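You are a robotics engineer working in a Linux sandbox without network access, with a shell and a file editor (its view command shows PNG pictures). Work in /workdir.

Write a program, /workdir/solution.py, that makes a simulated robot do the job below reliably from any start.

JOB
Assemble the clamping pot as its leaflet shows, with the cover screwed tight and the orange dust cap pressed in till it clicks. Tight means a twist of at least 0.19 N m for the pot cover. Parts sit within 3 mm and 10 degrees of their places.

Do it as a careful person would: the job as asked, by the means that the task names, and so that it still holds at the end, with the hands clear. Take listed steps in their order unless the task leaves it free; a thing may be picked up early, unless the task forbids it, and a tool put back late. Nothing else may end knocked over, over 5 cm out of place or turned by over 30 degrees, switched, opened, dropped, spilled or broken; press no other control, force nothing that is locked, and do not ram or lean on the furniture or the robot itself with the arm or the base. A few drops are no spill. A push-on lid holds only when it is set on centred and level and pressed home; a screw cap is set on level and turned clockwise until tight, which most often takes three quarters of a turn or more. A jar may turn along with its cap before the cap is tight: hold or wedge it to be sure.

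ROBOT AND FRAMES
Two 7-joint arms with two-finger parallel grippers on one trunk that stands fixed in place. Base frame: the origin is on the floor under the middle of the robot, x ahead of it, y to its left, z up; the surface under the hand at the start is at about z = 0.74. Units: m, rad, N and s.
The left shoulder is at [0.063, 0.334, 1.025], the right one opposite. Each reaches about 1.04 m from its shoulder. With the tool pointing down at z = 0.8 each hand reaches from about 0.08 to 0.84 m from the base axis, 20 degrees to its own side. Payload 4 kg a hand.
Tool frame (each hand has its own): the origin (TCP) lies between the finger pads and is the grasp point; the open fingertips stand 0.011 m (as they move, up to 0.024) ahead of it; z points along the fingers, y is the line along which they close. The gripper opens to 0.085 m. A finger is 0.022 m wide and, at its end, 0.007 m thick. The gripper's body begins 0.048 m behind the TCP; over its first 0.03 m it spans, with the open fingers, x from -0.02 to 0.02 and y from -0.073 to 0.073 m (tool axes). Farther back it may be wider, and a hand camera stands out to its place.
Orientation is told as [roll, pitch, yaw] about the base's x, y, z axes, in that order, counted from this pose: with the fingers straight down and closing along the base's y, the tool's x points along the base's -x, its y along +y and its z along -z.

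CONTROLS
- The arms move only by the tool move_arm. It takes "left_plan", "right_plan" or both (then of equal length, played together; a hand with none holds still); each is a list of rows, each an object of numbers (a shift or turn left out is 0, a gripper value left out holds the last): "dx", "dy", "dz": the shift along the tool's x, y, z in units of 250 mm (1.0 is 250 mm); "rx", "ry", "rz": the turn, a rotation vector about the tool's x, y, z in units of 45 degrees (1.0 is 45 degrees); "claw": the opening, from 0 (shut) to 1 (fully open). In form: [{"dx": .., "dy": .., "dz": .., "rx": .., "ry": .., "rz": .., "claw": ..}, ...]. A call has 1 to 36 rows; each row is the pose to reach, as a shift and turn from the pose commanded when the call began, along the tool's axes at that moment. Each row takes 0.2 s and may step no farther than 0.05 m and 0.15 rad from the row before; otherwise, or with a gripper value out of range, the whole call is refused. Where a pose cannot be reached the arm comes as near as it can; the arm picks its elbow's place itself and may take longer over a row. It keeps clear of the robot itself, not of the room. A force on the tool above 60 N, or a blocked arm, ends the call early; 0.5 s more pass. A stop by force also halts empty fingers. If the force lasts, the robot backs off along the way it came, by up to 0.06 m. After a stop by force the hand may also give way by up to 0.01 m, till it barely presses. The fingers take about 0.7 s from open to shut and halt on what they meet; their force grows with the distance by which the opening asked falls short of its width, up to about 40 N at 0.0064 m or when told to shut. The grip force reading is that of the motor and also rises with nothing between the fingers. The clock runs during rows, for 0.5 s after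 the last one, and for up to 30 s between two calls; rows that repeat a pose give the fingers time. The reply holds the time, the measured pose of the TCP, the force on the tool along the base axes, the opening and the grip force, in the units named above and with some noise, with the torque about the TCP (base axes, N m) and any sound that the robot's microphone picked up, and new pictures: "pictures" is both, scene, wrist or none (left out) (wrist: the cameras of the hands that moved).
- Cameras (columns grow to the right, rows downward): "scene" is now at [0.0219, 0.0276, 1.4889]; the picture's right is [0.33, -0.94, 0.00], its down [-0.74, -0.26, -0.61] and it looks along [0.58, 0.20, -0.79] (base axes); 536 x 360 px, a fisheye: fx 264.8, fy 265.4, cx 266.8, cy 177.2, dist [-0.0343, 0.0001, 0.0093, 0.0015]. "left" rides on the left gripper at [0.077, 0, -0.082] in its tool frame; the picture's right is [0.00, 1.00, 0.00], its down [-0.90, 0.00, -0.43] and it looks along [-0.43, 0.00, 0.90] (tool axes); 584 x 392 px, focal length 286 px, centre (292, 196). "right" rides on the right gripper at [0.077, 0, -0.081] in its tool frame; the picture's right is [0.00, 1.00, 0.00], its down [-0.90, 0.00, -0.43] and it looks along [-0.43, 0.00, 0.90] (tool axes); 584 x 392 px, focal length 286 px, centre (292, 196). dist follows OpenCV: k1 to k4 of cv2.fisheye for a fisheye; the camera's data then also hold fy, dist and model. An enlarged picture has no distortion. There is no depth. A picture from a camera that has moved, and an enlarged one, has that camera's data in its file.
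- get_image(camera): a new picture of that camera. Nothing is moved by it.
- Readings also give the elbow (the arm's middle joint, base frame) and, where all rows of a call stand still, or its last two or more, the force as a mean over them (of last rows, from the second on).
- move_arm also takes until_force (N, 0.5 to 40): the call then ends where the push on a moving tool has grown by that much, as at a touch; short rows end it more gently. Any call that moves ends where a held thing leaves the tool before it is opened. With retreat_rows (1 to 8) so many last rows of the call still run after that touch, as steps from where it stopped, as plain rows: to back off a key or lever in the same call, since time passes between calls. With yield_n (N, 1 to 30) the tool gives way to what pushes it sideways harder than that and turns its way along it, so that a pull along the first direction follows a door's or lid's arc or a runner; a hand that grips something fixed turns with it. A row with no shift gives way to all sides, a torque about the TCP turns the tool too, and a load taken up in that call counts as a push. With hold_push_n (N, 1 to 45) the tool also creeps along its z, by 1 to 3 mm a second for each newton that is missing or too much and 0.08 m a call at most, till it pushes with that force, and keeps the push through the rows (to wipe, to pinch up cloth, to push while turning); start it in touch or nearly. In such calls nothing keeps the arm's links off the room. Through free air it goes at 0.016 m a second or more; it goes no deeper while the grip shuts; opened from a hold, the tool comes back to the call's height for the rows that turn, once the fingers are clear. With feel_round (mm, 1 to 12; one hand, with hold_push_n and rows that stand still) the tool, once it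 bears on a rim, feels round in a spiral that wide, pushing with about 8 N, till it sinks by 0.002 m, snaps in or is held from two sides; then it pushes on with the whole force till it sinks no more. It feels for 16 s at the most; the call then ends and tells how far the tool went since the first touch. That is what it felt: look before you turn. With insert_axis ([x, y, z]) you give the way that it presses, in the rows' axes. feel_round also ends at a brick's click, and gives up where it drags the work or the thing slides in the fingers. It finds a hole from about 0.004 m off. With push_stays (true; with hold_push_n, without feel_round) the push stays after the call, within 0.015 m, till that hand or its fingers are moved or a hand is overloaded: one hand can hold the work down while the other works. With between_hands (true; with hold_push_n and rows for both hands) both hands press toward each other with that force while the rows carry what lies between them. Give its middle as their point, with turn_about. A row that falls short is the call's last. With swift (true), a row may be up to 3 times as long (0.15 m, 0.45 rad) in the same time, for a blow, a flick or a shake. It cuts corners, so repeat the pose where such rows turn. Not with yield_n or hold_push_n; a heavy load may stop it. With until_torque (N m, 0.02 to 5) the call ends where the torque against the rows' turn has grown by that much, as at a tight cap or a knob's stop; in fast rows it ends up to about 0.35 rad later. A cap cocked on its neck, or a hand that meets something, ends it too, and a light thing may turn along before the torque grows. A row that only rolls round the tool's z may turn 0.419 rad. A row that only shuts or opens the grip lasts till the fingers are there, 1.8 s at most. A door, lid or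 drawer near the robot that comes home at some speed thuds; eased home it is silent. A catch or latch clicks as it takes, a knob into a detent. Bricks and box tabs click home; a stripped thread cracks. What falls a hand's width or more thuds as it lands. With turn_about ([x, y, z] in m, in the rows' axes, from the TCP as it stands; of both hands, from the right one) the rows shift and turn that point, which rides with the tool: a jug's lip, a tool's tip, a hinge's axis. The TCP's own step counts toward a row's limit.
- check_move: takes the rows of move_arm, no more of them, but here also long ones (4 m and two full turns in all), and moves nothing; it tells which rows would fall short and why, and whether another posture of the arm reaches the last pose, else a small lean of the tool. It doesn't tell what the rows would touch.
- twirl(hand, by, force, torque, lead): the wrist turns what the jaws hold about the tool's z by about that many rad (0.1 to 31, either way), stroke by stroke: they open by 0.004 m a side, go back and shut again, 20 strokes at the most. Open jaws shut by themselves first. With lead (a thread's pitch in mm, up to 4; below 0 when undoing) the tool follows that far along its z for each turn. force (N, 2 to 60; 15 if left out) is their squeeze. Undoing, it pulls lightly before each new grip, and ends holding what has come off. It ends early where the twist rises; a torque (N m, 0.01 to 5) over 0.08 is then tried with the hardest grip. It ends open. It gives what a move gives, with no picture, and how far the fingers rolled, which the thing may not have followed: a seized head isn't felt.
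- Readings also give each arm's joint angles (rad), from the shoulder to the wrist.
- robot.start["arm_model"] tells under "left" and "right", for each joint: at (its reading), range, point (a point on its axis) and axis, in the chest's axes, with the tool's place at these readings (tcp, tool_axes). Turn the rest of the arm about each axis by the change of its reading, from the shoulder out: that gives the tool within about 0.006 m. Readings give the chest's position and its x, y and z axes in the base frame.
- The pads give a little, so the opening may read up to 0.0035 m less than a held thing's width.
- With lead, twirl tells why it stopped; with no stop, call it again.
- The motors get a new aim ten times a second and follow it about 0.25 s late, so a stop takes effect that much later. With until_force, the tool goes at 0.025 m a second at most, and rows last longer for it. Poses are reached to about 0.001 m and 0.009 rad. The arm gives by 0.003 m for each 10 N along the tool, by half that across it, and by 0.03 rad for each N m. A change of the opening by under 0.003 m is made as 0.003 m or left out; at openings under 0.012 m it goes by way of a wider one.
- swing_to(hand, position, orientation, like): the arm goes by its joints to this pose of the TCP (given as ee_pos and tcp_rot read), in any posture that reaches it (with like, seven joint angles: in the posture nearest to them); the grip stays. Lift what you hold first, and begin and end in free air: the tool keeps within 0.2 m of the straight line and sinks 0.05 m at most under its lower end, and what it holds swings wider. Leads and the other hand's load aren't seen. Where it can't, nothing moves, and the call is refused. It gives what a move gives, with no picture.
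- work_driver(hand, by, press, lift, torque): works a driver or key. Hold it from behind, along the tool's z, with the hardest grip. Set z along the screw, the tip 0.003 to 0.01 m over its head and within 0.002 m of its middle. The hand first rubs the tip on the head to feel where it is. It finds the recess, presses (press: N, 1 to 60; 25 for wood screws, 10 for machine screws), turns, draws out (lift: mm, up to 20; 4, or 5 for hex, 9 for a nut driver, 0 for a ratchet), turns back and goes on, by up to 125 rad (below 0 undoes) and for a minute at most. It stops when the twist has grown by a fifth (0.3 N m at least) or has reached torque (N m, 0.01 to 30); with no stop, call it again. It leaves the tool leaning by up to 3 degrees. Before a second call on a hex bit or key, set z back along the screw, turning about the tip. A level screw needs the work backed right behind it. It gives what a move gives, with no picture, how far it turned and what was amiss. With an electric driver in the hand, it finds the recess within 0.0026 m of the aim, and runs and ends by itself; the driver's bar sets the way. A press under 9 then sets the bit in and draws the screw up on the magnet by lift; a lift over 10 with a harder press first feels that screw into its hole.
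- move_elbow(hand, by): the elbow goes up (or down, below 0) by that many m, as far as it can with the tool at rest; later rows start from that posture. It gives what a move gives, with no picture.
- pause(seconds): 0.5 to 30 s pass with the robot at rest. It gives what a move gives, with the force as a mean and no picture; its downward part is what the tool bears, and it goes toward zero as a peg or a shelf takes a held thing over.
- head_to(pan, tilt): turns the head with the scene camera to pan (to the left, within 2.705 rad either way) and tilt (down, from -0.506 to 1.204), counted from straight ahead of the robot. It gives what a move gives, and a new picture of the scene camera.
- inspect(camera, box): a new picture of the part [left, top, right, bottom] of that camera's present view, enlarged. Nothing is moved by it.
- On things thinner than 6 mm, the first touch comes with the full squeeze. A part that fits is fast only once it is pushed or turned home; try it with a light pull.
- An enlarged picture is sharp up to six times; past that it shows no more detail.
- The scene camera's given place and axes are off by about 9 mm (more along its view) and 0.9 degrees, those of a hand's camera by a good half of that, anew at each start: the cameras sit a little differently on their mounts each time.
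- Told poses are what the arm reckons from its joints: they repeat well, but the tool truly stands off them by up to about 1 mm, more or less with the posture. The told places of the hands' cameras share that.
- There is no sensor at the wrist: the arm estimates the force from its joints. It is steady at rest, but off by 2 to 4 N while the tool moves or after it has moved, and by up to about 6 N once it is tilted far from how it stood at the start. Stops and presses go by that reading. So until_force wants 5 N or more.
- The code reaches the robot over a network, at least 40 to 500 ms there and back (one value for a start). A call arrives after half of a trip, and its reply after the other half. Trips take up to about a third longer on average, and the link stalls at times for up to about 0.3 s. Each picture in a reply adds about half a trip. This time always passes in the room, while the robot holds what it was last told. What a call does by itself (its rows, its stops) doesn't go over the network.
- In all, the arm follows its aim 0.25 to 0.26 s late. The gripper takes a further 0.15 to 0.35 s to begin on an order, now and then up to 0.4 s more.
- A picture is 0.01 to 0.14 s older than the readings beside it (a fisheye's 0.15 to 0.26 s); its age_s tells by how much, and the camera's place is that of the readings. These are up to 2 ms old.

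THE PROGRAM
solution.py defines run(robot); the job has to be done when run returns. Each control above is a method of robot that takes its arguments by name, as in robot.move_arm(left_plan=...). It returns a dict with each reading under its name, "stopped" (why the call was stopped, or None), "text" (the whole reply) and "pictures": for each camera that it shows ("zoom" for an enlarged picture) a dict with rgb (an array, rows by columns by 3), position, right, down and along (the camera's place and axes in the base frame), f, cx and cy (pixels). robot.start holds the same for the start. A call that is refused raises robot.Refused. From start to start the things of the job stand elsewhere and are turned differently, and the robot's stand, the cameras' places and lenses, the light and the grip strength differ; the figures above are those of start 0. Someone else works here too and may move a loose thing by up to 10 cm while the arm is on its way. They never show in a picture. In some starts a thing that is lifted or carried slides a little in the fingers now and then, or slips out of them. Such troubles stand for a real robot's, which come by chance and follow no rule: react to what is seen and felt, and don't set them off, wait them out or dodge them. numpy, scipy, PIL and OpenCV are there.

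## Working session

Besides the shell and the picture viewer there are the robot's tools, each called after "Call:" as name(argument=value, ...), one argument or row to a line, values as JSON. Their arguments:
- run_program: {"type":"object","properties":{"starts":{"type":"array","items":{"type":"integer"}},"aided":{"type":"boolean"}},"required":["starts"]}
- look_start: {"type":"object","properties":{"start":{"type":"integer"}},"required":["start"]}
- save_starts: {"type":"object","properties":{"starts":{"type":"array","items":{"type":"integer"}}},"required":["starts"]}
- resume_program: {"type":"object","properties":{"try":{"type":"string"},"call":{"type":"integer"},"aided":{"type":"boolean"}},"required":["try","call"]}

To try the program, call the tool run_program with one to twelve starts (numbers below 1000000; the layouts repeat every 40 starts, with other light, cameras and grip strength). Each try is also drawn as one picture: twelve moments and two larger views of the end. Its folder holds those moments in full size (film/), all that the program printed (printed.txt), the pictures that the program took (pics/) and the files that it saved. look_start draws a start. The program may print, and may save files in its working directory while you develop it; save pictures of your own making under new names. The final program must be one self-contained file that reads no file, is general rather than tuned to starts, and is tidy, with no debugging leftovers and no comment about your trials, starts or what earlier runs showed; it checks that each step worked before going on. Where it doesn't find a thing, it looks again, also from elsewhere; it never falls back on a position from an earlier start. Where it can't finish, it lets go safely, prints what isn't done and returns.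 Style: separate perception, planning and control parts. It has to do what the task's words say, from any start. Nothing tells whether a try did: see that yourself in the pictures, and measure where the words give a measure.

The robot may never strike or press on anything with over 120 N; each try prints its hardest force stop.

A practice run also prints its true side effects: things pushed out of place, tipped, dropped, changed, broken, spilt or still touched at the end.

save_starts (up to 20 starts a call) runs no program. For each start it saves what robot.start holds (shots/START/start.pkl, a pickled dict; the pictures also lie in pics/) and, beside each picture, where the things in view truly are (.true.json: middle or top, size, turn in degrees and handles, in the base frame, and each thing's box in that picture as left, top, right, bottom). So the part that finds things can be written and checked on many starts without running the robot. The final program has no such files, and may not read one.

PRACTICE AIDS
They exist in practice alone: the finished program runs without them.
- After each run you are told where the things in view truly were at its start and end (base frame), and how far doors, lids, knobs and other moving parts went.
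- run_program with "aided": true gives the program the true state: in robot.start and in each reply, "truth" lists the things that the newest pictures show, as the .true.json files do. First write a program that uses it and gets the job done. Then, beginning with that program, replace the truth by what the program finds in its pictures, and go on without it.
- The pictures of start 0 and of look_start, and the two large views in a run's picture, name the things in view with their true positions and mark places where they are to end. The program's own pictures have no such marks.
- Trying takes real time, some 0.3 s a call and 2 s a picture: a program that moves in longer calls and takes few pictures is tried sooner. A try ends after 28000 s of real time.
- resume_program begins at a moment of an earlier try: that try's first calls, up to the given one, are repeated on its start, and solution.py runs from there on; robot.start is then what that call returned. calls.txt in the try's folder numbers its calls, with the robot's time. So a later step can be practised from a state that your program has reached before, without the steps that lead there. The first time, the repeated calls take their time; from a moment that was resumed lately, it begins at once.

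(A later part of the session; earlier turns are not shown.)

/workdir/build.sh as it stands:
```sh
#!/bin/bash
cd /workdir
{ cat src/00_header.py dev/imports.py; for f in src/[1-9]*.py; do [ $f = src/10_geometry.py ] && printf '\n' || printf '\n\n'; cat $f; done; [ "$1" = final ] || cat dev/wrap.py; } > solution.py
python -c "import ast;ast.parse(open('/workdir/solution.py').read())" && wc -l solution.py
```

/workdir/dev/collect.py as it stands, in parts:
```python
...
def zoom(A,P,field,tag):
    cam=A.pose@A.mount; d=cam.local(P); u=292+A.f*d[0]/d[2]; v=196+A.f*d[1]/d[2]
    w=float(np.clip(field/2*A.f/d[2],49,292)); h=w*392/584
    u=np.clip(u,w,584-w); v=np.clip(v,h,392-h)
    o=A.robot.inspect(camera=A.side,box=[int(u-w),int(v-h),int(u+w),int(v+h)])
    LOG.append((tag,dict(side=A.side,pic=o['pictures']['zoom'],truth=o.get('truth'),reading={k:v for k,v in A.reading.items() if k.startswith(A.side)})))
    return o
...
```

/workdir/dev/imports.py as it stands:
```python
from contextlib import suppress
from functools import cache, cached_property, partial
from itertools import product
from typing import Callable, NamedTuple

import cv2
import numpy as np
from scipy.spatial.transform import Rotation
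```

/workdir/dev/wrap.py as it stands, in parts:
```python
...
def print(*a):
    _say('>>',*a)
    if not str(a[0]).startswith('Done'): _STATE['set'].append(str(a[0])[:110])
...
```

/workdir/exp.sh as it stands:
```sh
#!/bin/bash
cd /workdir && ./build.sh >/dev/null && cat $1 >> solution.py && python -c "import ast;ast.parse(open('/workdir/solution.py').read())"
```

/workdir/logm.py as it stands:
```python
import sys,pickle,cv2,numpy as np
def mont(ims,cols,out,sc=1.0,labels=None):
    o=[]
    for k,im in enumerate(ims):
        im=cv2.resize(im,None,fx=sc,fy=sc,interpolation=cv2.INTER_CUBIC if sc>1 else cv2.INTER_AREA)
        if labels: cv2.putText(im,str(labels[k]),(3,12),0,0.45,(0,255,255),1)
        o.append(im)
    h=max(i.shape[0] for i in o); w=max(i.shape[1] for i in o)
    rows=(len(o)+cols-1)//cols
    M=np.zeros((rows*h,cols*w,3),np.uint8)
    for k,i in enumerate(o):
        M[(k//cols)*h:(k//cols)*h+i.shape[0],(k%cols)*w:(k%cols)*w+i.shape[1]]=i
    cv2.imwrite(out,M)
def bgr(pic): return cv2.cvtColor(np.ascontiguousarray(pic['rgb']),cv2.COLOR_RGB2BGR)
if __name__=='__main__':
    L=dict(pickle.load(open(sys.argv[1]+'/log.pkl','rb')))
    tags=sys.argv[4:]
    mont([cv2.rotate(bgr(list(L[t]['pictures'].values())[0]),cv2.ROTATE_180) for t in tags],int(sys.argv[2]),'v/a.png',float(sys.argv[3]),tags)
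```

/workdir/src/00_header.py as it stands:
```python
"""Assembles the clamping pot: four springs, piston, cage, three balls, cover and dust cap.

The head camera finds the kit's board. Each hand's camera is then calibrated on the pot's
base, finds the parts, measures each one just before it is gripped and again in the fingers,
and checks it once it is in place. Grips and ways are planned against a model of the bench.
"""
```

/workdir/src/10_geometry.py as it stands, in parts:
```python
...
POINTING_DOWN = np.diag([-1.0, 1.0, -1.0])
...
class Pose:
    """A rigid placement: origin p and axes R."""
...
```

```bash
cd /workdir; for s in 200 201 204; do echo $s $(grep empty runs/052_start$s/log.txt | awk '{print $4}' | tr '\n' ' '); done; grep -n "Done: put the cage" runs/052_start209/log.txt; sed -n '/Done: put the cage/,$p' runs/052_start209/log.txt | grep -v "home\|feel" | cut -c1-200 | head -70; grep -B12 -m1 "!" runs/052_start209/log.txt | cut -c1-200
```

```text
200 3 2 1 0 0 0 2 1 0 0 0
201 3 2 1 0 0 0 2 1 0 0 0
204 3 2 1 0 0 0 2 1 0 0 0
110: 438.4 #200 >> Done: put the cage on the piston.
 438.4 #200 >> Done: put the cage on the piston.
 441.9 #202   see bal[59.1,115.1,6] q0.8 bal[78.1,76.9,6] q0.9
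 446.4 #204   measure ball [78.1, 76.9, 6.0] t0 y1 d [-0.0, -0.1, -0.0] q0.86 
 446.4 #204 MOVE ball right final merit -1.0 open 22 pick [78.1, 76.9, 27.5] t0 y20 place [20.3, 0.7, 82.5] t0 y20
 459.9 #211   fingers 0.0 -> 12.1
 464.7 #214   inhand d [-0.9, -0.3, 0.0] rot 0.0 q0.91  
 471.0 #217   fingers 18.0 -> 17.9
 477.3 #220   see bal[21.3,0.6,56] q0.7
 477.3 #220   empty 2
 481.2 #222   see bal[59.2,114.8,6] q0.9
 487.5 #224   measure ball [59.0, 114.9, 6.0] t0 y0 d [-0.2, 0.1, -0.0] q0.80 
 487.5 #224 MOVE ball right final merit -1.8 open 22 pick [59.0, 114.9, 27.5] t0 y110 place [-9.8, 18.2, 82.5] t0 y40
 501.0 #231   fingers 0.0 -> 12.1
 506.6 #234   inhand d [-2.8, -0.5, 0.0] rot 0.0 q0.89  
 509.5 #236   inhand d [-0.3, 0.3, -0.0] rot 0.0 q0.91  
 515.7 #239   fingers 18.0 -> 18.3
 521.9 #242   see bal[21.1,0.9,56] q0.8 bal[-9.8,18.8,56] q0.7
 521.9 #242   empty 1
 526.0 #244   see cov[10.9,-105.5,35] q0.9 dus[114.9,-145.7,11.7] q0.8
 530.5 #246   see 
 534.8 #248   see cov[11.2,-106.5,34.5] q0.9
 541.6 #250 park right [-0.52, 0.14, 0.24, 1.78, -0.04, 1.22, 0.06]
 546.4 #252   see 
 550.7 #254   see 
 554.4 #256   see 
 558.8 #258   see 
 563.3 #260   see 
 567.9 #262   see 
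 575.4 #264 park left [-0.56, 0.15, 0.18, 1.77, -0.02, 1.23, 0.04]
 578.9 #266   see 
 583.8 #268   see 
 588.6 #270   see dus[115,-145.8,12.6] q0.6
 596.8 #272   tucked ('[187.4, 240.1, -2.0] t0 y0', 0.9, '')
 596.8 #273   tucked ('[186.6, 240.2, -2.0] t0 y0', 0.95, '')
 606.9 #275 park right [-0.58, 0.14, 0.16, 1.78, -0.02, 1.23, 0.05]
 633.9 #284   fingers 0.0 -> 0.0
 635.9 #285   fingers 22.0 -> 21.8
 639.7 #286    ! the fingers closed to 0 mm on the ball q [0.42, 1.09, -0.01, 0.94, 0.08, 0.97, -0.5] at [702.0, 59.0, 770.0]
 639.7 #286 >> Setback: the fingers closed to 0 mm on the ball
 648.7 #289 park left [-0.53, 0.15, 0.21, 1.77, -0.03, 1.23, 0.05]
 652.4 #291   see cov[10.9,-105.7,34.9] q0.9 dus[114.9,-145.9,11.9] q0.8
 657.0 #293   see 
 661.3 #295   see cov[11.4,-106.5,34.5] q0.9
 668.3 #297 park right [-0.55, 0.14, 0.21, 1.78, -0.03, 1.23, 0.06]
 673.0 #299   see 
 677.0 #301   see 
 680.7 #303   see 
 685.2 #305   see 
 689.8 #307   see 
 694.2 #309   see 
 701.5 #311 park left [-0.52, 0.15, 0.24, 1.78, -0.04, 1.22, 0.06]
 705.1 #313   see 
 710.0 #315   see 
 715.0 #317   see dus[115,-146.2,12.3] q0.7
 722.9 #319   tucked None
 727.0 #321   tucked None
 732.2 #323   tucked None
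 741.3 #325 park right [-0.59, 0.14, 0.16, 1.78, -0.03, 1.22, 0.05]
 747.6 #327   tucked None
 751.9 #329   tucked None
 756.1 #331   tucked None
 756.1 #331 >> Not done: put the three balls into the cage; screw the cover tight; press the dust cap in (no loose ball is to be found).
 769.0 #335 park left [-0.55, 0.15, 0.2, 1.77, -0.03, 1.22, 0.05]
 769.0 #335 end cpu 34
 202.6 #84   feel False dz 1.2 dxy [-0.2, 0.2] F [-2.0, 1.0, 1.0]
 204.1 #85   fingers 18.0 -> 18.3
 210.6 #88   see spr[-14.8,15,23.9] q1.0 spr[16.2,16.6,24] q0.6
 210.6 #88   empty 2
 215.2 #90   see spr[0.3,323.2,10.8] q1.0
 219.5 #92   measure spring [0.3, 323.2, 11.0] t0 y-1 d [-0.0, 0.0, 0.2] q1.00 
 219.5 #92 MOVE spring right final merit -0.5 open 22 pick [0.3, 323.2, 38.0] t0 y40 place [-15.0, -15.0, 51.0] t0 y40
 228.5 #97   home [-0.2, -0.4, 0.5] 0.008
 230.8 #98   feel False dz -0.8 dxy [-0.3, 0.0] F [-2.0, 0.0, -1.0]
 232.9 #99   fingers 0.0 -> 11.7
 234.7 #100   feel False dz -0.5 dxy [-0.3, 0.5] F [1.0, -0.0, -2.0]
 234.7 #101     move_arm stopped in row 9 (right hand): the held thing left the tool; the commanded pose is now the measured one [] 
 237.4 #101    ! the part slipped out of the fingers q [0.42, 0.87, -0.28, 1.34, 0.26, 0.96, -0.05] at [542.0, -21.0, 808.0]
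```

```bash
cd /workdir && sed -n '/#273/,/#289/p' runs/052_start209/log.txt | cut -c1-200; cat dev/rv.py | head -30; python dev/rv.py 3 0.7 52_209 272 273 319 321 323 327
```

```text
 596.8 #273   tucked ('[186.6, 240.2, -2.0] t0 y0', 0.95, '')
 606.9 #275 park right [-0.58, 0.14, 0.16, 1.78, -0.02, 1.23, 0.05]
 621.7 #281   home [0.1, 0.1, 0.6] 0.004
 623.6 #282   feel False dz -0.0 dxy [0.6, -0.1] F [-0.0, -0.0, -1.0]
 633.9 #284   fingers 0.0 -> 0.0
 635.9 #285   fingers 22.0 -> 21.8
 639.7 #286    ! the fingers closed to 0 mm on the ball q [0.42, 1.09, -0.01, 0.94, 0.08, 0.97, -0.5] at [702.0, 59.0, 770.0]
 639.7 #286 >> Setback: the fingers closed to 0 mm on the ball
 648.7 #289 park left [-0.53, 0.15, 0.21, 1.77, -0.03, 1.23, 0.05]
"""load views.pkl of a run"""
import sys,os,pickle,glob; sys.path.insert(0,'/workdir'); sys.path.insert(0,'/workdir/dev')
for _f in ['/workdir/dev/imports.py']+sorted(glob.glob('/workdir/src/[1-9]*.py')):
    exec(compile(open(_f).read(),_f,'exec'))
from logm import mont
PARTS={p.name:p for p in (SPRING,PISTON,CAGE,BALL,COVER,CAP)}
NAMES={SPRING:'die spring',PISTON:'pot piston',CAGE:'ball cage',BALL:'steel ball',COVER:'pot cover',CAP:'dust cap'}
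def rundir(r):
    if os.path.isdir(r): return r
    a,b=r.split('_'); return '/workdir/runs/%03d_start%s'%(int(a),b)
def load(r):
    out={}
    for d in pickle.load(open(rundir(r)+'/views.pkl','rb')):
        v=View.__new__(View); v.camera=Pose(*d['cam']); v.focal=d['focal']; v.middle=d['middle']; v.fisheye=None
        v.rgb=cv2.imdecode(d['jpg'],1).astype(np.float32); v.size=np.array(v.rgb.shape[1::-1]); v.d=d; v.tool=Pose(*d['tool']); out[d['n']]=v
    return out
def overlay(view,items,sc=1,im=None,col=(0,0,255)):
    if im is None: im=cv2.resize(np.clip(view.rgb,0,255).astype(np.uint8)[...,::-1],None,fx=sc,fy=sc,interpolation=cv2.INTER_CUBIC)
    for shape,pose in items:
        for u in (view.project(pose.apply(shape.outline(pose,view.camera.p)[0]))+.5)*sc-.5:
            if abs(u).max()<5000: cv2.circle(im,(int(u[0]*16),int(u[1]*16)),12,col,-1,cv2.LINE_AA,4)
    return im
if __name__=='__main__':
    cols,sc=int(sys.argv[1]),float(sys.argv[2]); ims=[];lab=[]; plain='-p' in sys.argv
    for a in sys.argv[3:]:
        if a=='-p': continue
        if '_' in a: V=load(a); r=a; continue
        v=V[int(a)]; ims.append(overlay(v,[] if plain else [(PARTS[n],Pose(p,R)) for n,p,R in v.d['items']],sc)); lab.append(r+' '+a)
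    mont(ims,cols,'/workdir/v/a.png',1.0,lab)
```

View /workdir/v/a.png

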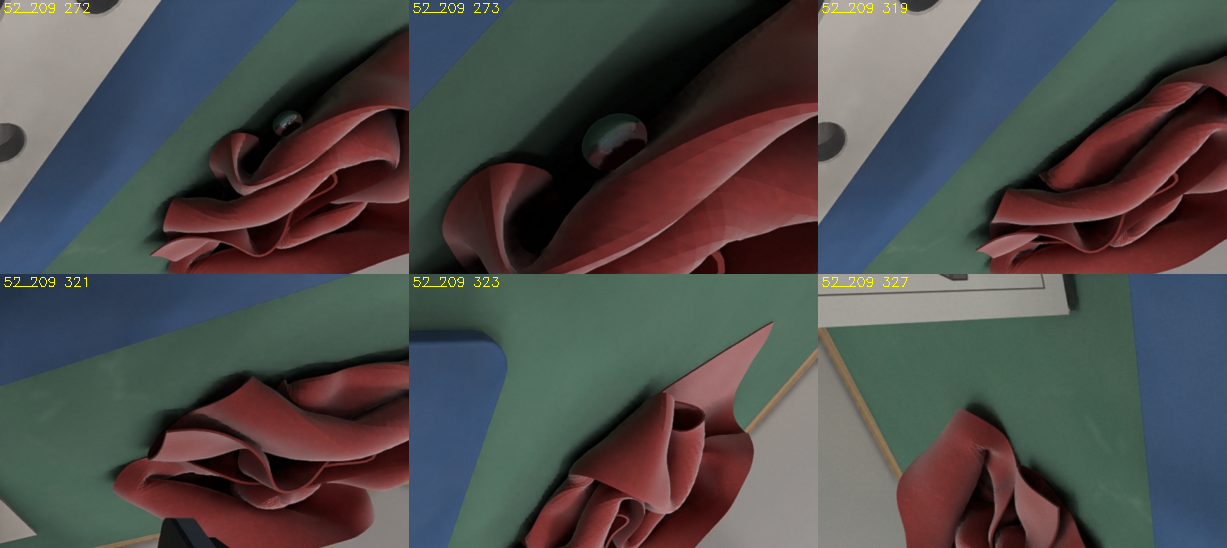

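```bash
cd /workdir && grep -H -A9 "tucked ('" runs/*/log.txt | grep -v "park\|home\|feel\|see \|measure\|^--" | sed 's/runs\///; s/\/log.txt//' | cut -c1-150 | tail -42; tail -n +272 runs/052_start209/calls.txt | head -16 | cut -c1-200
```

```text
027_start12: 560.5 #266   tucked ('[183.4, 250.7, -2.0] t0 y0', np.float32(0.96), 'ERR[-0.6, -0.3, 0.0] tilt109')
027_start12: 560.5 #267   tucked ('[183.7, 249.7, -2.0] t0 y0', np.float32(0.99), 'ERR[-0.3, -1.3, 0.0] tilt109')
027_start12- 594.0 #279   fingers 0.0 -> 12.0
027_start12- 603.2 #283   inhand d [0.3, -0.8, 0.0] rot 0.0 q0.44 ERR[-0.3, -0.4, -0.0] tilt108 TRUEd[0.6, -1.2, -0.0]
027_start12- 611.7 #288   fingers 18.0 -> 17.5
027_start9: 629.1 #285   tucked ('[187.5, 240.3, -2.0] t0 y0', np.float32(0.9), 'ERR[0.5, 0.3, 0.0] tilt81')
027_start9: 629.1 #286   tucked ('[186.1, 240.8, -2.0] t0 y0', np.float32(0.93), 'ERR[-0.9, 0.8, 0.0] tilt81')
027_start9- 662.5 #297   fingers 0.0 -> 11.9
027_start9- 672.1 #301   inhand d [-0.6, 0.5, 4.8] rot 0.0 q0.50 ERR[-2.9, 1.1, -5.6] tilt58 TRUEd[3.3, 0.4, -0.2]
027_start9- 675.1 #303   inhand d [-0.1, 0.2, -0.0] rot 0.0 q0.48 ERR[-2.4, 1.0, -5.2] tilt59 TRUEd[3.3, 0.2, -4.7]
027_start9- 682.9 #307   fingers 18.0 -> 18.4
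034_start49: 518.7 #256   tucked ('[187.0, 239.8, -2.0] t0 y0', 0.93, '')
034_start49: 518.7 #257   tucked ('[186.8, 240.1, -2.0] t0 y0', 0.96, '')
034_start49- 548.7 #268   fingers 0.0 -> 11.8
034_start49- 557.6 #272   inhand d [-1.3, 0.9, -0.0] rot 0.0 q0.88  
034_start49- 560.0 #274   inhand d [-0.3, -0.5, -0.0] rot 0.0 q0.86  
034_start49- 568.0 #279   fingers 18.0 -> 18.5
034_start52: 462.0 #246   tucked ('[183.1, 250.5, -2.0] t0 y0', 0.93, '')
034_start52: 462.0 #247   tucked ('[183.5, 250.1, -2.0] t0 y0', 0.98, '')
034_start52- 492.7 #259   fingers 0.0 -> 12.0
034_start52- 501.2 #263   inhand d [0.9, -0.8, -0.0] rot 0.0 q0.83  
034_start52- 508.4 #268   fingers 18.0 -> 17.6
034_start75: 541.5 #282   tucked ('[196.2, 304.2, -2.0] t0 y0', 0.74, '')
034_start75: 541.5 #283   tucked ('[196.4, 304.2, -2.0] t0 y0', 0.79, '')
034_start75- 560.9 #292   fingers 0.0 -> 12.0
034_start75- 569.8 #296   inhand d [3.4, -0.3, 0.0] rot 0.0 q0.87  
034_start75- 571.8 #298   inhand d [-0.6, -0.3, 0.0] rot 0.0 q0.90  
034_start75- 578.6 #303   fingers 18.0 -> 17.7
052_start209: 596.8 #272   tucked ('[187.4, 240.1, -2.0] t0 y0', 0.9, '')
052_start209: 596.8 #273   tucked ('[186.6, 240.2, -2.0] t0 y0', 0.95, '')
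052_start209- 633.9 #284   fingers 0.0 -> 0.0
052_start209- 635.9 #285   fingers 22.0 -> 21.8
052_start209- 639.7 #286    ! the fingers closed to 0 mm on the ball q [0.42, 1.09, -0.01, 0.94, 0.08, 0.97, -0.5] at [702.0, 59.0, 770.0]
052_start209- 639.7 #286 >> Setback: the fingers closed to 0 mm on the ball
052_start212: 520.6 #265   tucked ('[183.7, 250.6, -2.0] t0 y0', 0.9, '')
052_start212: 520.6 #266   tucked ('[184.5, 249.9, -2.0] t0 y0', 0.92, '')
052_start212- 553.5 #278   fingers 0.0 -> 12.0
052_start212- 562.3 #282   inhand d [-1.6, -0.2, -0.0] rot 0.0 q0.93  
052_start212- 564.6 #284   inhand d [0.3, 0.3, -0.0] rot 0.0 q0.90  
052_start212- 572.5 #289   fingers 18.0 -> 18.4
272 597.2 s inspect
273 597.9 s inspect
274 605.3 s move_arm
275 606.9 s swing_to
276 613.3 s move_arm
277 614.9 s move_arm
278 617.0 s move_arm
279 618.7 s move_arm
280 620.2 s move_arm
281 621.7 s move_arm
282 623.6 s move_arm
283 627.3 s move_arm
284 633.9 s move_arm
285 635.9 s move_arm
286 639.7 s move_arm
287 642.0 s move_arm
```

```bash
cd /workdir && cat > dev/e13.py <<'EOF'

def _run(robot):
    r=robot.r; st=r.start
    class S: pass
    o=r.pause(seconds=.5)
    def P(o): return Pose(o['left_ee_pos'],Rotation.from_euler('xyz',o['left_tcp_rot']).as_matrix()@POINTING_DOWN)
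    p0=P(o); _b.print(np.round(p0.p,4),np.round(p0.R,2).tolist())
    for k in range(8):
        o=r.inspect(camera='left',box=[170,150,414,314]); t=[t for t in o.get('truth',[]) if t['name']=='steel ball' and t['centre'][0]>.65]
        _b.print(k,np.round(P(o).p*1000,1) if 'left_ee_pos' in o else '',[x['centre'] for x in t])
        d=p0.R.T@np.array([.005,0,0])/.25
        if k<7: o=r.move_arm(left_plan=[dict(dx=d[0]*f,dy=d[1]*f,dz=d[2]*f) for f in (.5,1)])
EOF
./exp.sh dev/e13.py && echo ok
```

```text
ok
```

Call:
resume_program(
  try="052_start209",
  call=282,
  aided=true,
)

```text
start 209: the program ran to its end; ended at 640 s after 16 calls; force stops 0; side effects: shop towel is still touched; picture: runs/053_start209/film.png
truly, at the start (base frame, m): die spring middle [0.55, 0.143, 0.759], turned 0.0 degrees; die spring middle [0.597, 0.176, 0.751], turned 150.0 degrees; die spring middle [0.539, 0.108, 0.759], turned 141.0 degrees; die spring middle [0.419, 0.058, 0.759], turned 164.0 degrees; pot piston middle [0.454, 0.14, 0.756], turned -42.0 degrees; ball cage middle [0.486, -0.02, 0.753], turned 81.0 degrees; steel ball middle [0.628, -0.103, 0.754], turned 128.0 degrees; steel ball middle [0.609, -0.065, 0.754], turned 132.0 degrees; pot cover middle [0.561, -0.286, 0.783], turned -87.0 degrees; dust cap middle [0.665, -0.326, 0.759], turned 139.0 degrees; clamping pot base middle [0.55, -0.18, 0.772], turned -90.0 degrees; pot kit board middle [0.52, -0.18, 0.75], turned -90.0 degrees; sliding jaw middle [0.61, 0.328, 0.751], turned 92.0 degrees; clamping knob middle [0.697, 0.308, 0.758], turned -90.0 degrees; leaflet middle [0.801, -0.347, 0.873], turned -90.0 degrees; fixed jaw middle [0.61, 0.392, 0.751], turned 92.0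 degrees
truly, at the end (base frame, m): die spring middle [0.535, -0.194, 0.772], turned -2.0 degrees; die spring middle [0.565, -0.194, 0.772], turned -123.0 degrees; die spring middle [0.535, -0.164, 0.772], turned 64.0 degrees; die spring middle [0.565, -0.164, 0.772], turned 130.0 degrees; pot piston middle [0.55, -0.18, 0.791], turned -51.0 degrees; ball cage middle [0.55, -0.18, 0.799], turned 30.0 degrees; steel ball middle [0.57, -0.18, 0.804], turned 128.0 degrees; steel ball middle [0.54, -0.162, 0.804], turned 58.0 degrees; pot cover middle [0.561, -0.286, 0.783], turned -87.0 degrees; towel middle [0.805, 0.047, 0.758], its own corners [[0.789, 0.038, 0.741], [0.735, -0.032, 0.755], [0.846, -0.04, 0.741], [0.881, 0.163, 0.741]], 23% lying open; clamping knob middle [0.697, 0.308, 0.758], turned -90.0 degrees; sliding jaw middle [0.61, 0.328, 0.751], turned 92.0 degrees; clamping pot base middle [0.55, -0.18, 0.772], turned -90.0 degrees; pot kit board middle [0.52, -0.18, 0.75], turned -90.0 degrees; aluminium billet middle [0.701, 0.39, 0.757], turned 2.0 degrees; fixed jaw middle [0.61, 0.392, 0.751], turned 92.0 degrees
[0.7027 0.0598 0.7676] [[0.99, 0.04, 0.15], [0.03, -1.0, 0.01], [0.15, -0.0, -0.99]]
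0  []
1  []
2  []
3  []
4  []
5  []
6  []
7  []
clean
```

```bash
cd /workdir && python - <<'EOF'
import glob,cv2,sys
sys.path.insert(0,'/workdir')
from logm import mont
f=sorted(glob.glob('runs/053_start209/pics/*zoom.png'))[-8:]
mont([cv2.resize(cv2.imread(x),None,fx=.5,fy=.5,interpolation=cv2.INTER_AREA) for x in f],4,'v/a.png',1.0,[x[-12:-9] for x in f])
EOF
```

```text
(no output)
```

View /workdir/v/a.png

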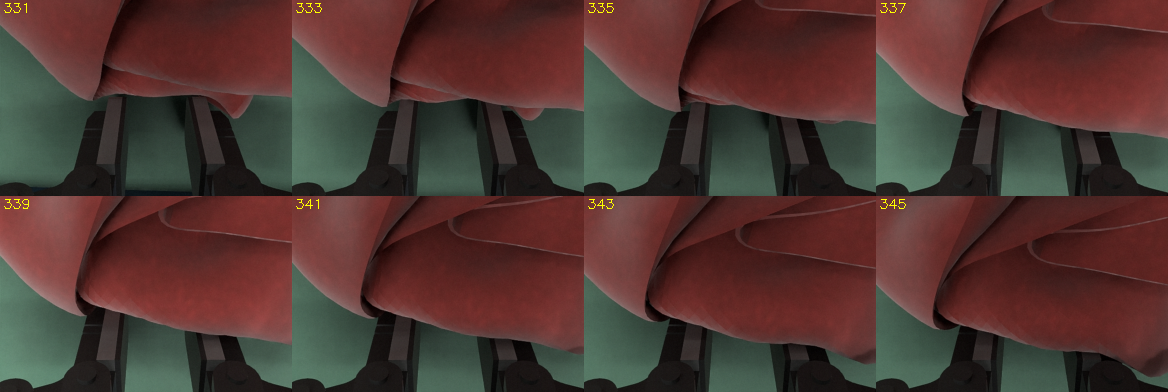

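```bash
cd /workdir && ./build.sh
```

```text
2114 solution.py
```

Call:
run_program(
  starts=[213,214,215,216,217,218,219,220,221,222,223,224],
)

```text
start 213: the program ran to its end; ended at 728 s after 367 calls; force stops 0; side effects: none; picture: runs/054_start213/film.png
truly, at the start (base frame, m): die spring middle [0.731, 0.298, 0.751], turned 127.0 degrees; die spring middle [0.737, 0.168, 0.751], turned -56.0 degrees; die spring middle [0.515, 0.282, 0.759], turned 170.0 degrees; pot piston middle [0.65, 0.336, 0.752], turned -41.0 degrees; ball cage middle [0.474, 0.056, 0.753], turned 126.0 degrees; steel ball middle [0.713, 0.212, 0.754], turned -92.0 degrees; steel ball middle [0.461, 0.213, 0.754], turned 76.0 degrees; steel ball middle [0.534, 0.178, 0.754], turned -164.0 degrees; pot cover middle [0.59, -0.297, 0.783], turned -104.0 degrees; dust cap middle [0.57, -0.183, 0.759], turned 113.0 degrees; sliding jaw middle [0.66, 0.478, 0.751], turned 92.0 degrees; fixed jaw middle [0.66, 0.542, 0.751], turned 92.0 degrees; clamping pot base middle [0.6, -0.03, 0.772], turned -90.0 degrees; clamping knob middle [0.747, 0.458, 0.758], turned -90.0 degrees; pot kit board middle [0.57, -0.03, 0.75], turned -90.0 degrees; aluminium billet middle [0.751, 0.54, 0.757], turned 2.0 degrees
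truly, at the end (base frame, m): die spring middle [0.585, -0.046, 0.772], turned 177.0 degrees; die spring middle [0.616, -0.015, 0.772], turned -6.0 degrees; die spring middle [0.586, -0.015, 0.772], turned 140.0 degrees; pot piston middle [0.6, -0.03, 0.791], turned -112.0 degrees; steel ball middle [0.589, -0.012, 0.804], turned -100.0 degrees; steel ball middle [0.589, -0.047, 0.804], turned 66.0 degrees; steel ball middle [0.62, -0.03, 0.804], turned -153.0 degrees; pot cover middle [0.6, -0.03, 0.795], turned -94.0 degrees; dust cap middle [0.6, -0.03, 0.835], turned 113.0 degrees; fixed jaw middle [0.66, 0.542, 0.751], turned 92.0 degrees; sliding jaw middle [0.66, 0.478, 0.751], turned 92.0 degrees
clean

start 214: the program ran to its end; ended at 673 s after 316 calls; force stops 0; side effects: none; picture: runs/054_start214/film.png
truly, at the start (base frame, m): die spring middle [0.695, 0.08, 0.759], turned -104.0 degrees; die spring middle [0.636, 0.065, 0.759], turned 8.0 degrees; die spring middle [0.606, 0.093, 0.759], turned 27.0 degrees; die spring middle [0.69, 0.287, 0.759], turned 73.0 degrees; pot piston middle [0.49, 0.173, 0.756], turned 72.0 degrees; ball cage middle [0.52, 0.082, 0.753], turned -116.0 degrees; steel ball middle [0.736, 0.19, 0.746], turned -175.0 degrees; steel ball middle [0.654, 0.232, 0.766], turned 64.0 degrees; steel ball middle [0.576, 0.336, 0.746], turned 125.0 degrees; pot cover middle [0.425, -0.187, 0.783], turned -158.0 degrees; dust cap middle [0.542, -0.151, 0.761], turned 62.0 degrees; clamping pot base middle [0.6, -0.03, 0.772], turned -90.0 degrees; pot kit board middle [0.57, -0.03, 0.75], turned -90.0 degrees
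truly, at the end (base frame, m): die spring middle [0.585, -0.045, 0.772], turned -35.0 degrees; die spring middle [0.616, -0.015, 0.772], turned 67.0 degrees; die spring middle [0.585, -0.015, 0.772], turned 6.0 degrees; die spring middle [0.615, -0.045, 0.772], turned 34.0 degrees; pot piston middle [0.6, -0.03, 0.791], turned 70.0 degrees; ball cage middle [0.6, -0.03, 0.799], turned -90.0 degrees; steel ball middle [0.621, -0.03, 0.804], turned 175.0 degrees; steel ball middle [0.59, -0.013, 0.804], turned 64.0 degrees; steel ball middle [0.59, -0.048, 0.804], turned 114.0 degrees; pot cover middle [0.6, -0.03, 0.795], turned -158.0 degrees; dust cap middle [0.6, -0.03, 0.834], turned 61.0 degrees; fixed jaw middle [0.66, 0.542, 0.751], turned 92.0 degrees; sliding jaw middle [0.66, 0.478, 0.751], turned 92.0 degrees
clean

start 215: the program ran to its end; ended at 849 s after 356 calls; force stops 0; side effects: none; picture: runs/054_start215/film.png
truly, at the start (base frame, m): die spring middle [0.578, 0.335, 0.751], turned -139.0 degrees; die spring middle [0.682, 0.123, 0.746], turned 90.0 degrees; die spring middle [0.486, 0.067, 0.759], turned 68.0 degrees; die spring middle [0.694, 0.237, 0.751], turned -91.0 degrees; pot piston middle [0.667, 0.294, 0.756], turned -88.0 degrees; ball cage middle [0.471, 0.254, 0.753], turned 169.0 degrees; steel ball middle [0.511, 0.134, 0.754], turned 150.0 degrees; steel ball middle [0.543, 0.245, 0.766], turned -112.0 degrees; steel ball middle [0.646, 0.241, 0.754], turned -25.0 degrees; pot cover middle [0.561, -0.261, 0.783], turned 59.0 degrees; dust cap middle [0.401, -0.193, 0.759], turned 93.0 degrees; clamping pot base middle [0.55, -0.03, 0.772], turned -90.0 degrees; pot kit board middle [0.52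, -0.03, 0.75], turned -90.0 degrees; sliding jaw middle [0.61, 0.478, 0.751], turned 92.0 degrees; clamping knob middle [0.697, 0.458, 0.758], turned -90.0 degrees; fixed jaw middle [0.61, 0.542, 0.751], turned 92.0 degrees
truly, at the end (base frame, m): die spring middle [0.535, -0.044, 0.772], turned -89.0 degrees; die spring middle [0.565, -0.045, 0.772], turned 44.0 degrees; die spring middle [0.565, -0.015, 0.772], turned 138.0 degrees; die spring middle [0.535, -0.015, 0.772], turned -120.0 degrees; pot piston middle [0.55, -0.03, 0.791], turned -99.0 degrees; ball cage middle [0.551, -0.03, 0.799], turned 150.0 degrees; steel ball middle [0.571, -0.031, 0.804], turned 157.0 degrees; steel ball middle [0.54, -0.013, 0.804], turned -115.0 degrees; steel ball middle [0.541, -0.048, 0.804], turned -26.0 degrees; pot cover middle [0.55, -0.03, 0.795], turned 59.0 degrees; dust cap middle [0.55, -0.03, 0.834], turned 93.0 degrees; fixed jaw middle [0.61, 0.542, 0.751], turned 92.0 degrees; sliding jaw middle [0.61, 0.478, 0.751], turned 92.0 degrees
clean

start 216: the program ran to its end; ended at 773 s after 388 calls; force stops 0; side effects: none; picture: runs/054_start216/film.png
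truly, at the start (base frame, m): die spring middle [0.483, -0.028, 0.759], turned -127.0 degrees; die spring middle [0.511, -0.042, 0.759], turned -74.0 degrees; die spring middle [0.739, 0.183, 0.746], turned 92.0 degrees; die spring middle [0.654, -0.03, 0.759], turned 57.0 degrees; pot piston middle [0.536, 0.166, 0.756], turned 115.0 degrees; ball cage middle [0.631, 0.211, 0.753], turned 155.0 degrees; steel ball middle [0.568, 0.07, 0.754], turned -167.0 degrees; steel ball middle [0.531, 0.096, 0.754], turned 8.0 degrees; pot cover middle [0.666, -0.251, 0.783], turned 112.0 degrees; dust cap middle [0.544, -0.247, 0.759], turned 42.0 degrees; sliding jaw middle [0.66, 0.378, 0.751], turned 92.0 degrees; pot kit board middle [0.57, -0.13, 0.75], turned -90.0 degrees; clamping pot base middle [0.6, -0.13, 0.772], turned -90.0 degrees; fixed jaw middle [0.66, 0.442, 0.751], turned 92.0 degrees; clamping knob middle [0.747, 0.358, 0.758], turned -90.0 degrees; aluminium billet middle [0.751, 0.44, 0.757], turned 2.0 degrees
truly, at the end (base frame, m): die spring middle [0.585, -0.145, 0.772], turned -103.0 degrees; die spring middle [0.585, -0.114, 0.772], turned -135.0 degrees; die spring middle [0.615, -0.145, 0.772], turned 72.0 degrees; die spring middle [0.616, -0.115, 0.772], turned 67.0 degrees; pot piston middle [0.6, -0.13, 0.791], turned 114.0 degrees; ball cage middle [0.6, -0.131, 0.799], turned 29.0 degrees; steel ball middle [0.59, -0.113, 0.804], turned 173.0 degrees; steel ball middle [0.621, -0.131, 0.804], turned 9.0 degrees; pot cover middle [0.6, -0.13, 0.795], turned 111.0 degrees; dust cap middle [0.6, -0.13, 0.835], turned 42.0 degrees; fixed jaw middle [0.66, 0.442, 0.751], turned 92.0 degrees
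Setback: the fingers closed to 0 mm on the spring; Setback: the spring is no longer where it was

start 217: the program ran to its end; ended at 767 s after 391 calls; force stops 0; side effects: none; picture: runs/054_start217/film.png
truly, at the start (base frame, m): die spring middle [0.504, 0.331, 0.746], turned 0.0 degrees; die spring middle [0.523, 0.147, 0.759], turned 88.0 degrees; die spring middle [0.539, 0.05, 0.759], turned -99.0 degrees; die spring middle [0.563, 0.296, 0.759], turned -52.0 degrees; pot piston middle [0.434, 0.208, 0.756], turned -28.0 degrees; ball cage middle [0.466, 0.105, 0.753], turned 178.0 degrees; steel ball middle [0.543, 0.325, 0.746], turned 52.0 degrees; steel ball middle [0.501, 0.173, 0.754], turned 81.0 degrees; steel ball middle [0.442, 0.288, 0.754], turned -93.0 degrees; pot cover middle [0.398, -0.148, 0.783], turned -88.0 degrees; dust cap middle [0.644, -0.205, 0.759], turned 84.0 degrees; clamping pot base middle [0.55, -0.03, 0.772], turned -90.0 degrees; pot kit board middle [0.52, -0.03, 0.75], turned -90.0 degrees; leaflet middle [0.825, -0.207, 0.873], turned -92.0 degrees; sliding jaw middle [0.61, 0.478, 0.751], turned 92.0 degrees; fixed jaw middle [0.61, 0.542, 0.751], turned 92.0 degrees
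truly, at the end (base frame, m): die spring middle [0.565, -0.045, 0.772], turned -78.0 degrees; die spring middle [0.535, -0.015, 0.772], turned 66.0 degrees; die spring middle [0.566, -0.015, 0.772], turned -30.0 degrees; die spring middle [0.535, -0.045, 0.772], turned -3.0 degrees; pot piston middle [0.55, -0.03, 0.791], turned -29.0 degrees; ball cage middle [0.55, -0.03, 0.799], turned 150.0 degrees; steel ball middle [0.54, -0.048, 0.804], turned 80.0 degrees; steel ball middle [0.57, -0.029, 0.804], turned 80.0 degrees; steel ball middle [0.539, -0.012, 0.804], turned -94.0 degrees; pot cover middle [0.55, -0.03, 0.795], turned -87.0 degrees; dust cap middle [0.55, -0.03, 0.835], turned 84.0 degrees; fixed jaw middle [0.61, 0.542, 0.751], turned 92.0 degrees; sliding jaw middle [0.61, 0.478, 0.751], turned 92.0 degrees
Setback: the spring doesn't go into its place

start 218: the program ran to its end; ended at 759 s after 368 calls; force stops 0; side effects: none; picture: runs/054_start218/film.png
truly, at the start (base frame, m): die spring middle [0.595, 0.116, 0.763], turned -29.0 degrees; die spring middle [0.685, 0.137, 0.746], turned 90.0 degrees; die spring middle [0.413, 0.292, 0.759], turned 137.0 degrees; die spring middle [0.514, 0.055, 0.759], turned 126.0 degrees; pot piston middle [0.482, 0.269, 0.756], turned 70.0 degrees; ball cage middle [0.416, 0.11, 0.753], turned 108.0 degrees; steel ball middle [0.485, 0.184, 0.754], turned 127.0 degrees; steel ball middle [0.562, 0.276, 0.754], turned 21.0 degrees; steel ball middle [0.542, 0.33, 0.746], turned 27.0 degrees; pot cover middle [0.565, -0.277, 0.783], turned -11.0 degrees; dust cap middle [0.395, -0.15, 0.759], turned -54.0 degrees; pot kit board middle [0.52, -0.03, 0.75], turned -90.0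 degrees; clamping pot base middle [0.55, -0.03, 0.772], turned -90.0 degrees; sliding jaw middle [0.61, 0.478, 0.751], turned 92.0 degrees; clamping knob middle [0.697, 0.458, 0.758], turned -90.0 degrees; fixed jaw middle [0.61, 0.542, 0.751], turned 92.0 degrees
truly, at the end (base frame, m): die spring middle [0.536, -0.016, 0.772], turned -50.0 degrees; die spring middle [0.565, -0.045, 0.772], turned -106.0 degrees; die spring middle [0.536, -0.045, 0.772], turned -173.0 degrees; die spring middle [0.565, -0.016, 0.772], turned -164.0 degrees; pot piston middle [0.55, -0.03, 0.791], turned 69.0 degrees; ball cage middle [0.55, -0.03, 0.799], turned 150.0 degrees; steel ball middle [0.57, -0.03, 0.804], turned 128.0 degrees; steel ball middle [0.54, -0.012, 0.804], turned 22.0 degrees; steel ball middle [0.54, -0.047, 0.804], turned 37.0 degrees; pot cover middle [0.55, -0.03, 0.795], turned -11.0 degrees; dust cap middle [0.55, -0.03, 0.834], turned -53.0 degrees; fixed jaw middle [0.61, 0.542, 0.751], turned 92.0 degrees; sliding jaw middle [0.61, 0.478, 0.751], turned 92.0 degrees
Setback: the part slipped out of the fingers; Setback: the part slipped out of the fingers

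start 219: the program ran to its end; ended at 740 s after 339 calls; force stops 0; side effects: none; picture: runs/054_start219/film.png
truly, at the start (base frame, m): die spring middle [0.496, 0.293, 0.759], turned 170.0 degrees; die spring middle [0.654, 0.123, 0.759], turned -123.0 degrees; die spring middle [0.604, 0.282, 0.759], turned 47.0 degrees; die spring middle [0.652, 0.196, 0.759], turned 121.0 degrees; pot piston middle [0.425, 0.211, 0.756], turned 136.0 degrees; ball cage middle [0.402, 0.08, 0.753], turned 125.0 degrees; steel ball middle [0.63, 0.072, 0.754], turned -98.0 degrees; steel ball middle [0.509, 0.191, 0.754], turned 2.0 degrees; steel ball middle [0.549, 0.06, 0.754], turned -147.0 degrees; pot cover middle [0.536, -0.259, 0.783], turned 96.0 degrees; dust cap middle [0.379, -0.2, 0.759], turned 100.0 degrees; clamping pot base middle [0.55, -0.03, 0.772], turned -90.0 degrees; sliding jaw middle [0.61, 0.478, 0.751], turned 92.0 degrees; pot kit board middle [0.52, -0.03, 0.75], turned -90.0 degrees; clamping knob middle [0.697, 0.458, 0.758], turned -90.0 degrees; fixed jaw middle [0.61, 0.542, 0.751], turned 92.0 degrees
truly, at the end (base frame, m): die spring middle [0.565, -0.045, 0.772], turned 139.0 degrees; die spring middle [0.565, -0.015, 0.772], turned -64.0 degrees; die spring middle [0.535, -0.045, 0.772], turned 166.0 degrees; die spring middle [0.535, -0.015, 0.772], turned 151.0 degrees; pot piston middle [0.55, -0.03, 0.791], turned 135.0 degrees; ball cage middle [0.551, -0.03, 0.799], turned 150.0 degrees; steel ball middle [0.54, -0.013, 0.804], turned -99.0 degrees; steel ball middle [0.54, -0.049, 0.804], turned 0.0 degrees; steel ball middle [0.57, -0.031, 0.804], turned -148.0 degrees; pot cover middle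 [0.55, -0.03, 0.795], turned 96.0 degrees; dust cap middle [0.55, -0.03, 0.835], turned 101.0 degrees; fixed jaw middle [0.61, 0.542, 0.751], turned 92.0 degrees; sliding jaw middle [0.61, 0.478, 0.751], turned 92.0 degrees
Setback: the spring doesn't look as it did from above

start 220: the program ran to its end; ended at 649 s after 323 calls; force stops 0; side effects: none; picture: runs/054_start220/film.png
truly, at the start (base frame, m): die spring middle [0.588, -0.037, 0.759], turned 168.0 degrees; die spring middle [0.567, 0.038, 0.759], turned -114.0 degrees; die spring middle [0.569, 0.156, 0.759], turned -172.0 degrees; die spring middle [0.736, 0.021, 0.751], turned -33.0 degrees; pot piston middle [0.498, 0.137, 0.756], turned -11.0 degrees; ball cage middle [0.524, -0.025, 0.753], turned 51.0 degrees; steel ball middle [0.621, -0.05, 0.754], turned -145.0 degrees; steel ball middle [0.686, -0.077, 0.754], turned -68.0 degrees; steel ball middle [0.494, -0.103, 0.754], turned -94.0 degrees; pot cover middle [0.644, -0.419, 0.783], turned -70.0 degrees; dust cap middle [0.548, -0.318, 0.761], turned 83.0 degrees; pot kit board middle [0.57, -0.18, 0.75], turned -90.0 degrees; clamping pot base middle [0.6, -0.18, 0.772], turned -90.0 degrees; sliding jaw middle [0.66, 0.328, 0.751], turned 92.0 degrees
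truly, at the end (base frame, m): die spring middle [0.615, -0.165, 0.772], turned 175.0 degrees; die spring middle [0.585, -0.165, 0.772], turned -152.0 degrees; die spring middle [0.615, -0.195, 0.772], turned -83.0 degrees; die spring middle [0.585, -0.195, 0.772], turned -38.0 degrees; pot piston middle [0.6, -0.18, 0.791], turned -21.0 degrees; ball cage middle [0.6, -0.18, 0.799], turned 29.0 degrees; steel ball middle [0.59, -0.197, 0.804], turned -145.0 degrees; steel ball middle [0.59, -0.162, 0.804], turned -86.0 degrees; pot cover middle [0.6, -0.18, 0.795], turned -70.0 degrees; dust cap middle [0.6, -0.18, 0.835], turned 92.0 degrees
clean

start 221: the program ran to its end; ended at 679 s after 331 calls; force stops 0; side effects: none; picture: runs/054_start221/film.png
truly, at the start (base frame, m): die spring middle [0.501, 0.247, 0.759], turned -97.0 degrees; die spring middle [0.618, 0.332, 0.751], turned -116.0 degrees; die spring middle [0.747, 0.176, 0.759], turned -122.0 degrees; die spring middle [0.716, 0.29, 0.759], turned 72.0 degrees; pot piston middle [0.597, 0.2, 0.756], turned -75.0 degrees; ball cage middle [0.749, 0.079, 0.753], turned -117.0 degrees; steel ball middle [0.753, 0.257, 0.754], turned -132.0 degrees; steel ball middle [0.793, 0.243, 0.746], turned -143.0 degrees; steel ball middle [0.521, 0.044, 0.754], turned -170.0 degrees; pot cover middle [0.639, -0.298, 0.783], turned -90.0 degrees; dust cap middle [0.592, -0.132, 0.759], turned -32.0 degrees; clamping pot base middle [0.65, -0.03, 0.772], turned -90.0 degrees; pot kit board middle [0.62, -0.03, 0.75], turned -90.0 degrees; sliding jaw middle [0.71, 0.478, 0.751], turned 92.0 degrees; fixed jaw middle [0.71, 0.542, 0.751], turned 92.0 degrees; clamping knob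 middle [0.797, 0.458, 0.758], turned -90.0 degrees
truly, at the end (base frame, m): die spring middle [0.635, -0.014, 0.772], turned -128.0 degrees; die spring middle [0.665, -0.046, 0.772], turned -156.0 degrees; die spring middle [0.635, -0.045, 0.772], turned 72.0 degrees; pot piston middle [0.651, -0.03, 0.791], turned -75.0 degrees; ball cage middle [0.651, -0.03, 0.799], turned -91.0 degrees; steel ball middle [0.641, -0.047, 0.804], turned -131.0 degrees; steel ball middle [0.671, -0.03, 0.804], turned -141.0 degrees; steel ball middle [0.641, -0.013, 0.804], turned -170.0 degrees; pot cover middle [0.65, -0.03, 0.795], turned -90.0 degrees; dust cap middle [0.65, -0.03, 0.835], turned -32.0 degrees
clean

start 222: the program ran to its end; ended at 820 s after 359 calls; force stops 0; side effects: none; picture: runs/054_start222/film.png
truly, at the start (base frame, m): die spring middle [0.607, 0.006, 0.759], turned -2.0 degrees; die spring middle [0.41, 0.239, 0.759], turned 139.0 degrees; die spring middle [0.679, 0.201, 0.751], turned -166.0 degrees; die spring middle [0.508, 0.044, 0.759], turned -146.0 degrees; pot piston middle [0.439, 0.034, 0.756], turned 60.0 degrees; ball cage middle [0.493, 0.273, 0.751], turned 113.0 degrees; steel ball middle [0.571, 0.108, 0.754], turned 85.0 degrees; steel ball middle [0.584, 0.165, 0.766], turned 14.0 degrees; steel ball middle [0.401, 0.157, 0.754], turned -100.0 degrees; pot cover middle [0.608, -0.323, 0.783], turned -132.0 degrees; dust cap middle [0.391, -0.284, 0.759], turned 29.0 degrees; clamping pot base middle [0.55, -0.08, 0.772], turned -90.0 degrees; pot kit board middle [0.52, -0.08, 0.75], turned -90.0 degrees; sliding jaw middle [0.61, 0.428, 0.751], turned 92.0 degrees; clamping knob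 middle [0.697, 0.408, 0.758], turned -90.0 degrees; leaflet middle [0.868, -0.211, 0.873], turned -76.0 degrees
truly, at the end (base frame, m): die spring middle [0.565, -0.065, 0.772], turned 69.0 degrees; die spring middle [0.565, -0.096, 0.772], turned 119.0 degrees; die spring middle [0.534, -0.094, 0.772], turned -117.0 degrees; die spring middle [0.535, -0.065, 0.772], turned -156.0 degrees; pot piston middle [0.55, -0.08, 0.791], turned 60.0 degrees; ball cage middle [0.55, -0.081, 0.799], turned 29.0 degrees; steel ball middle [0.54, -0.063, 0.804], turned 103.0 degrees; steel ball middle [0.54, -0.098, 0.804], turned 18.0 degrees; steel ball middle [0.571, -0.081, 0.804], turned -99.0 degrees; pot cover middle [0.55, -0.08, 0.795], turned -133.0 degrees; dust cap middle [0.55, -0.08, 0.834], turned 29.0 degrees; fixed jaw middle [0.61, 0.492, 0.751], turned 92.0 degrees; sliding jaw middle [0.61, 0.428, 0.751], turned 92.0 degrees
Setback: the ball can't be pushed on; Setback: the ball can't be pushed on; Setback: the ball can't be pushed on

start 223: the program ran to its end; ended at 750 s after 322 calls; force stops 0; side effects: none; picture: runs/054_start223/film.png
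truly, at the start (base frame, m): die spring middle [0.629, -0.039, 0.759], turned 78.0 degrees; die spring middle [0.544, 0.217, 0.751], turned 101.0 degrees; die spring middle [0.669, 0.138, 0.759], turned -163.0 degrees; die spring middle [0.733, 0.112, 0.751], turned -98.0 degrees; pot piston middle [0.461, 0.186, 0.756], turned 73.0 degrees; ball cage middle [0.69, 0.2, 0.753], turned -31.0 degrees; steel ball middle [0.601, 0.165, 0.754], turned 149.0 degrees; steel ball middle [0.476, 0.064, 0.754], turned 23.0 degrees; steel ball middle [0.562, 0.1, 0.754], turned 41.0 degrees; pot cover middle [0.575, -0.383, 0.783], turned 70.0 degrees; dust cap middle [0.696, -0.309, 0.759], turned -56.0 degrees; clamping pot base middle [0.6, -0.13, 0.772], turned -90.0 degrees; pot kit board middle [0.57, -0.13, 0.75], turned -90.0 degrees
truly, at the end (base frame, m): die spring middle [0.615, -0.115, 0.772], turned 87.0 degrees; die spring middle [0.615, -0.145, 0.772], turned 69.0 degrees; die spring middle [0.585, -0.115, 0.772], turned 177.0 degrees; die spring middle [0.585, -0.145, 0.772], turned -58.0 degrees; pot piston middle [0.6, -0.13, 0.791], turned 62.0 degrees; ball cage middle [0.6, -0.131, 0.799], turned 29.0 degrees; steel ball middle [0.59, -0.148, 0.804], turned 128.0 degrees; steel ball middle [0.59, -0.113, 0.804], turned 23.0 degrees; steel ball middle [0.62, -0.131, 0.804], turned 40.0 degrees; pot cover middle [0.6, -0.13, 0.795], turned 79.0 degrees; dust cap middle [0.6, -0.13, 0.835], turned -56.0 degrees; fixed jaw middle [0.66, 0.442, 0.751], turned 92.0 degrees
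clean

start 224: the program ran to its end; ended at 114 s after 48 calls; force stops 0; side effects: none; picture: runs/054_start224/film.png
truly, at the start (base frame, m): die spring middle [0.589, 0.293, 0.759], turned 122.0 degrees; die spring middle [0.474, 0.294, 0.759], turned 51.0 degrees; die spring middle [0.645, 0.168, 0.759], turned -149.0 degrees; die spring middle [0.666, 0.11, 0.759], turned -173.0 degrees; pot piston middle [0.414, 0.259, 0.756], turned -22.0 degrees; ball cage middle [0.411, 0.165, 0.753], turned -89.0 degrees; steel ball middle [0.593, 0.187, 0.766], turned 123.0 degrees; steel ball middle [0.614, 0.331, 0.746], turned 96.0 degrees; steel ball middle [0.463, 0.126, 0.754], turned 150.0 degrees; pot cover middle [0.59, -0.199, 0.783], turned -90.0 degrees; dust cap middle [0.616, -0.299, 0.759], turned -25.0 degrees; clamping pot base middle [0.55, -0.03, 0.772], turned -90.0 degrees; pot kit board middle [0.52, -0.03, 0.75], turned -90.0 degrees; sliding jaw middle [0.61, 0.478, 0.751], turned 92.0 degrees; clamping knob middle [0.697, 0.458, 0.758], turned -90.0 degrees; fixed jaw middle [0.61, 0.542, 0.751], turned 92.0 degrees
truly, at the end (base frame, m): die spring middle [0.589, 0.293, 0.759], turned 122.0 degrees; die spring middle [0.474, 0.294, 0.759], turned 51.0 degrees; die spring middle [0.645, 0.168, 0.759], turned -149.0 degrees; die spring middle [0.666, 0.11, 0.759], turned -173.0 degrees; pot piston middle [0.414, 0.259, 0.756], turned -22.0 degrees; ball cage middle [0.411, 0.165, 0.753], turned -89.0 degrees; steel ball middle [0.593, 0.187, 0.766], turned 123.0 degrees; steel ball middle [0.614, 0.331, 0.746], turned 96.0 degrees; steel ball middle [0.463, 0.126, 0.754], turned 150.0 degrees; pot cover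 middle [0.59, -0.199, 0.783], turned -90.0 degrees; dust cap middle [0.616, -0.299, 0.759], turned -25.0 degrees; fixed jaw middle [0.61, 0.542, 0.751], turned 92.0 degrees; sliding jaw middle [0.61, 0.478, 0.751], turned 92.0 degrees
Setback: the base is not seen clearly; Setback: the base is not seen clearly; Setback: the base is not seen clearly; Setback: the base is not seen clearly; Not done: find the base on its board; put the four springs into the base; put the piston on the post; put the
```

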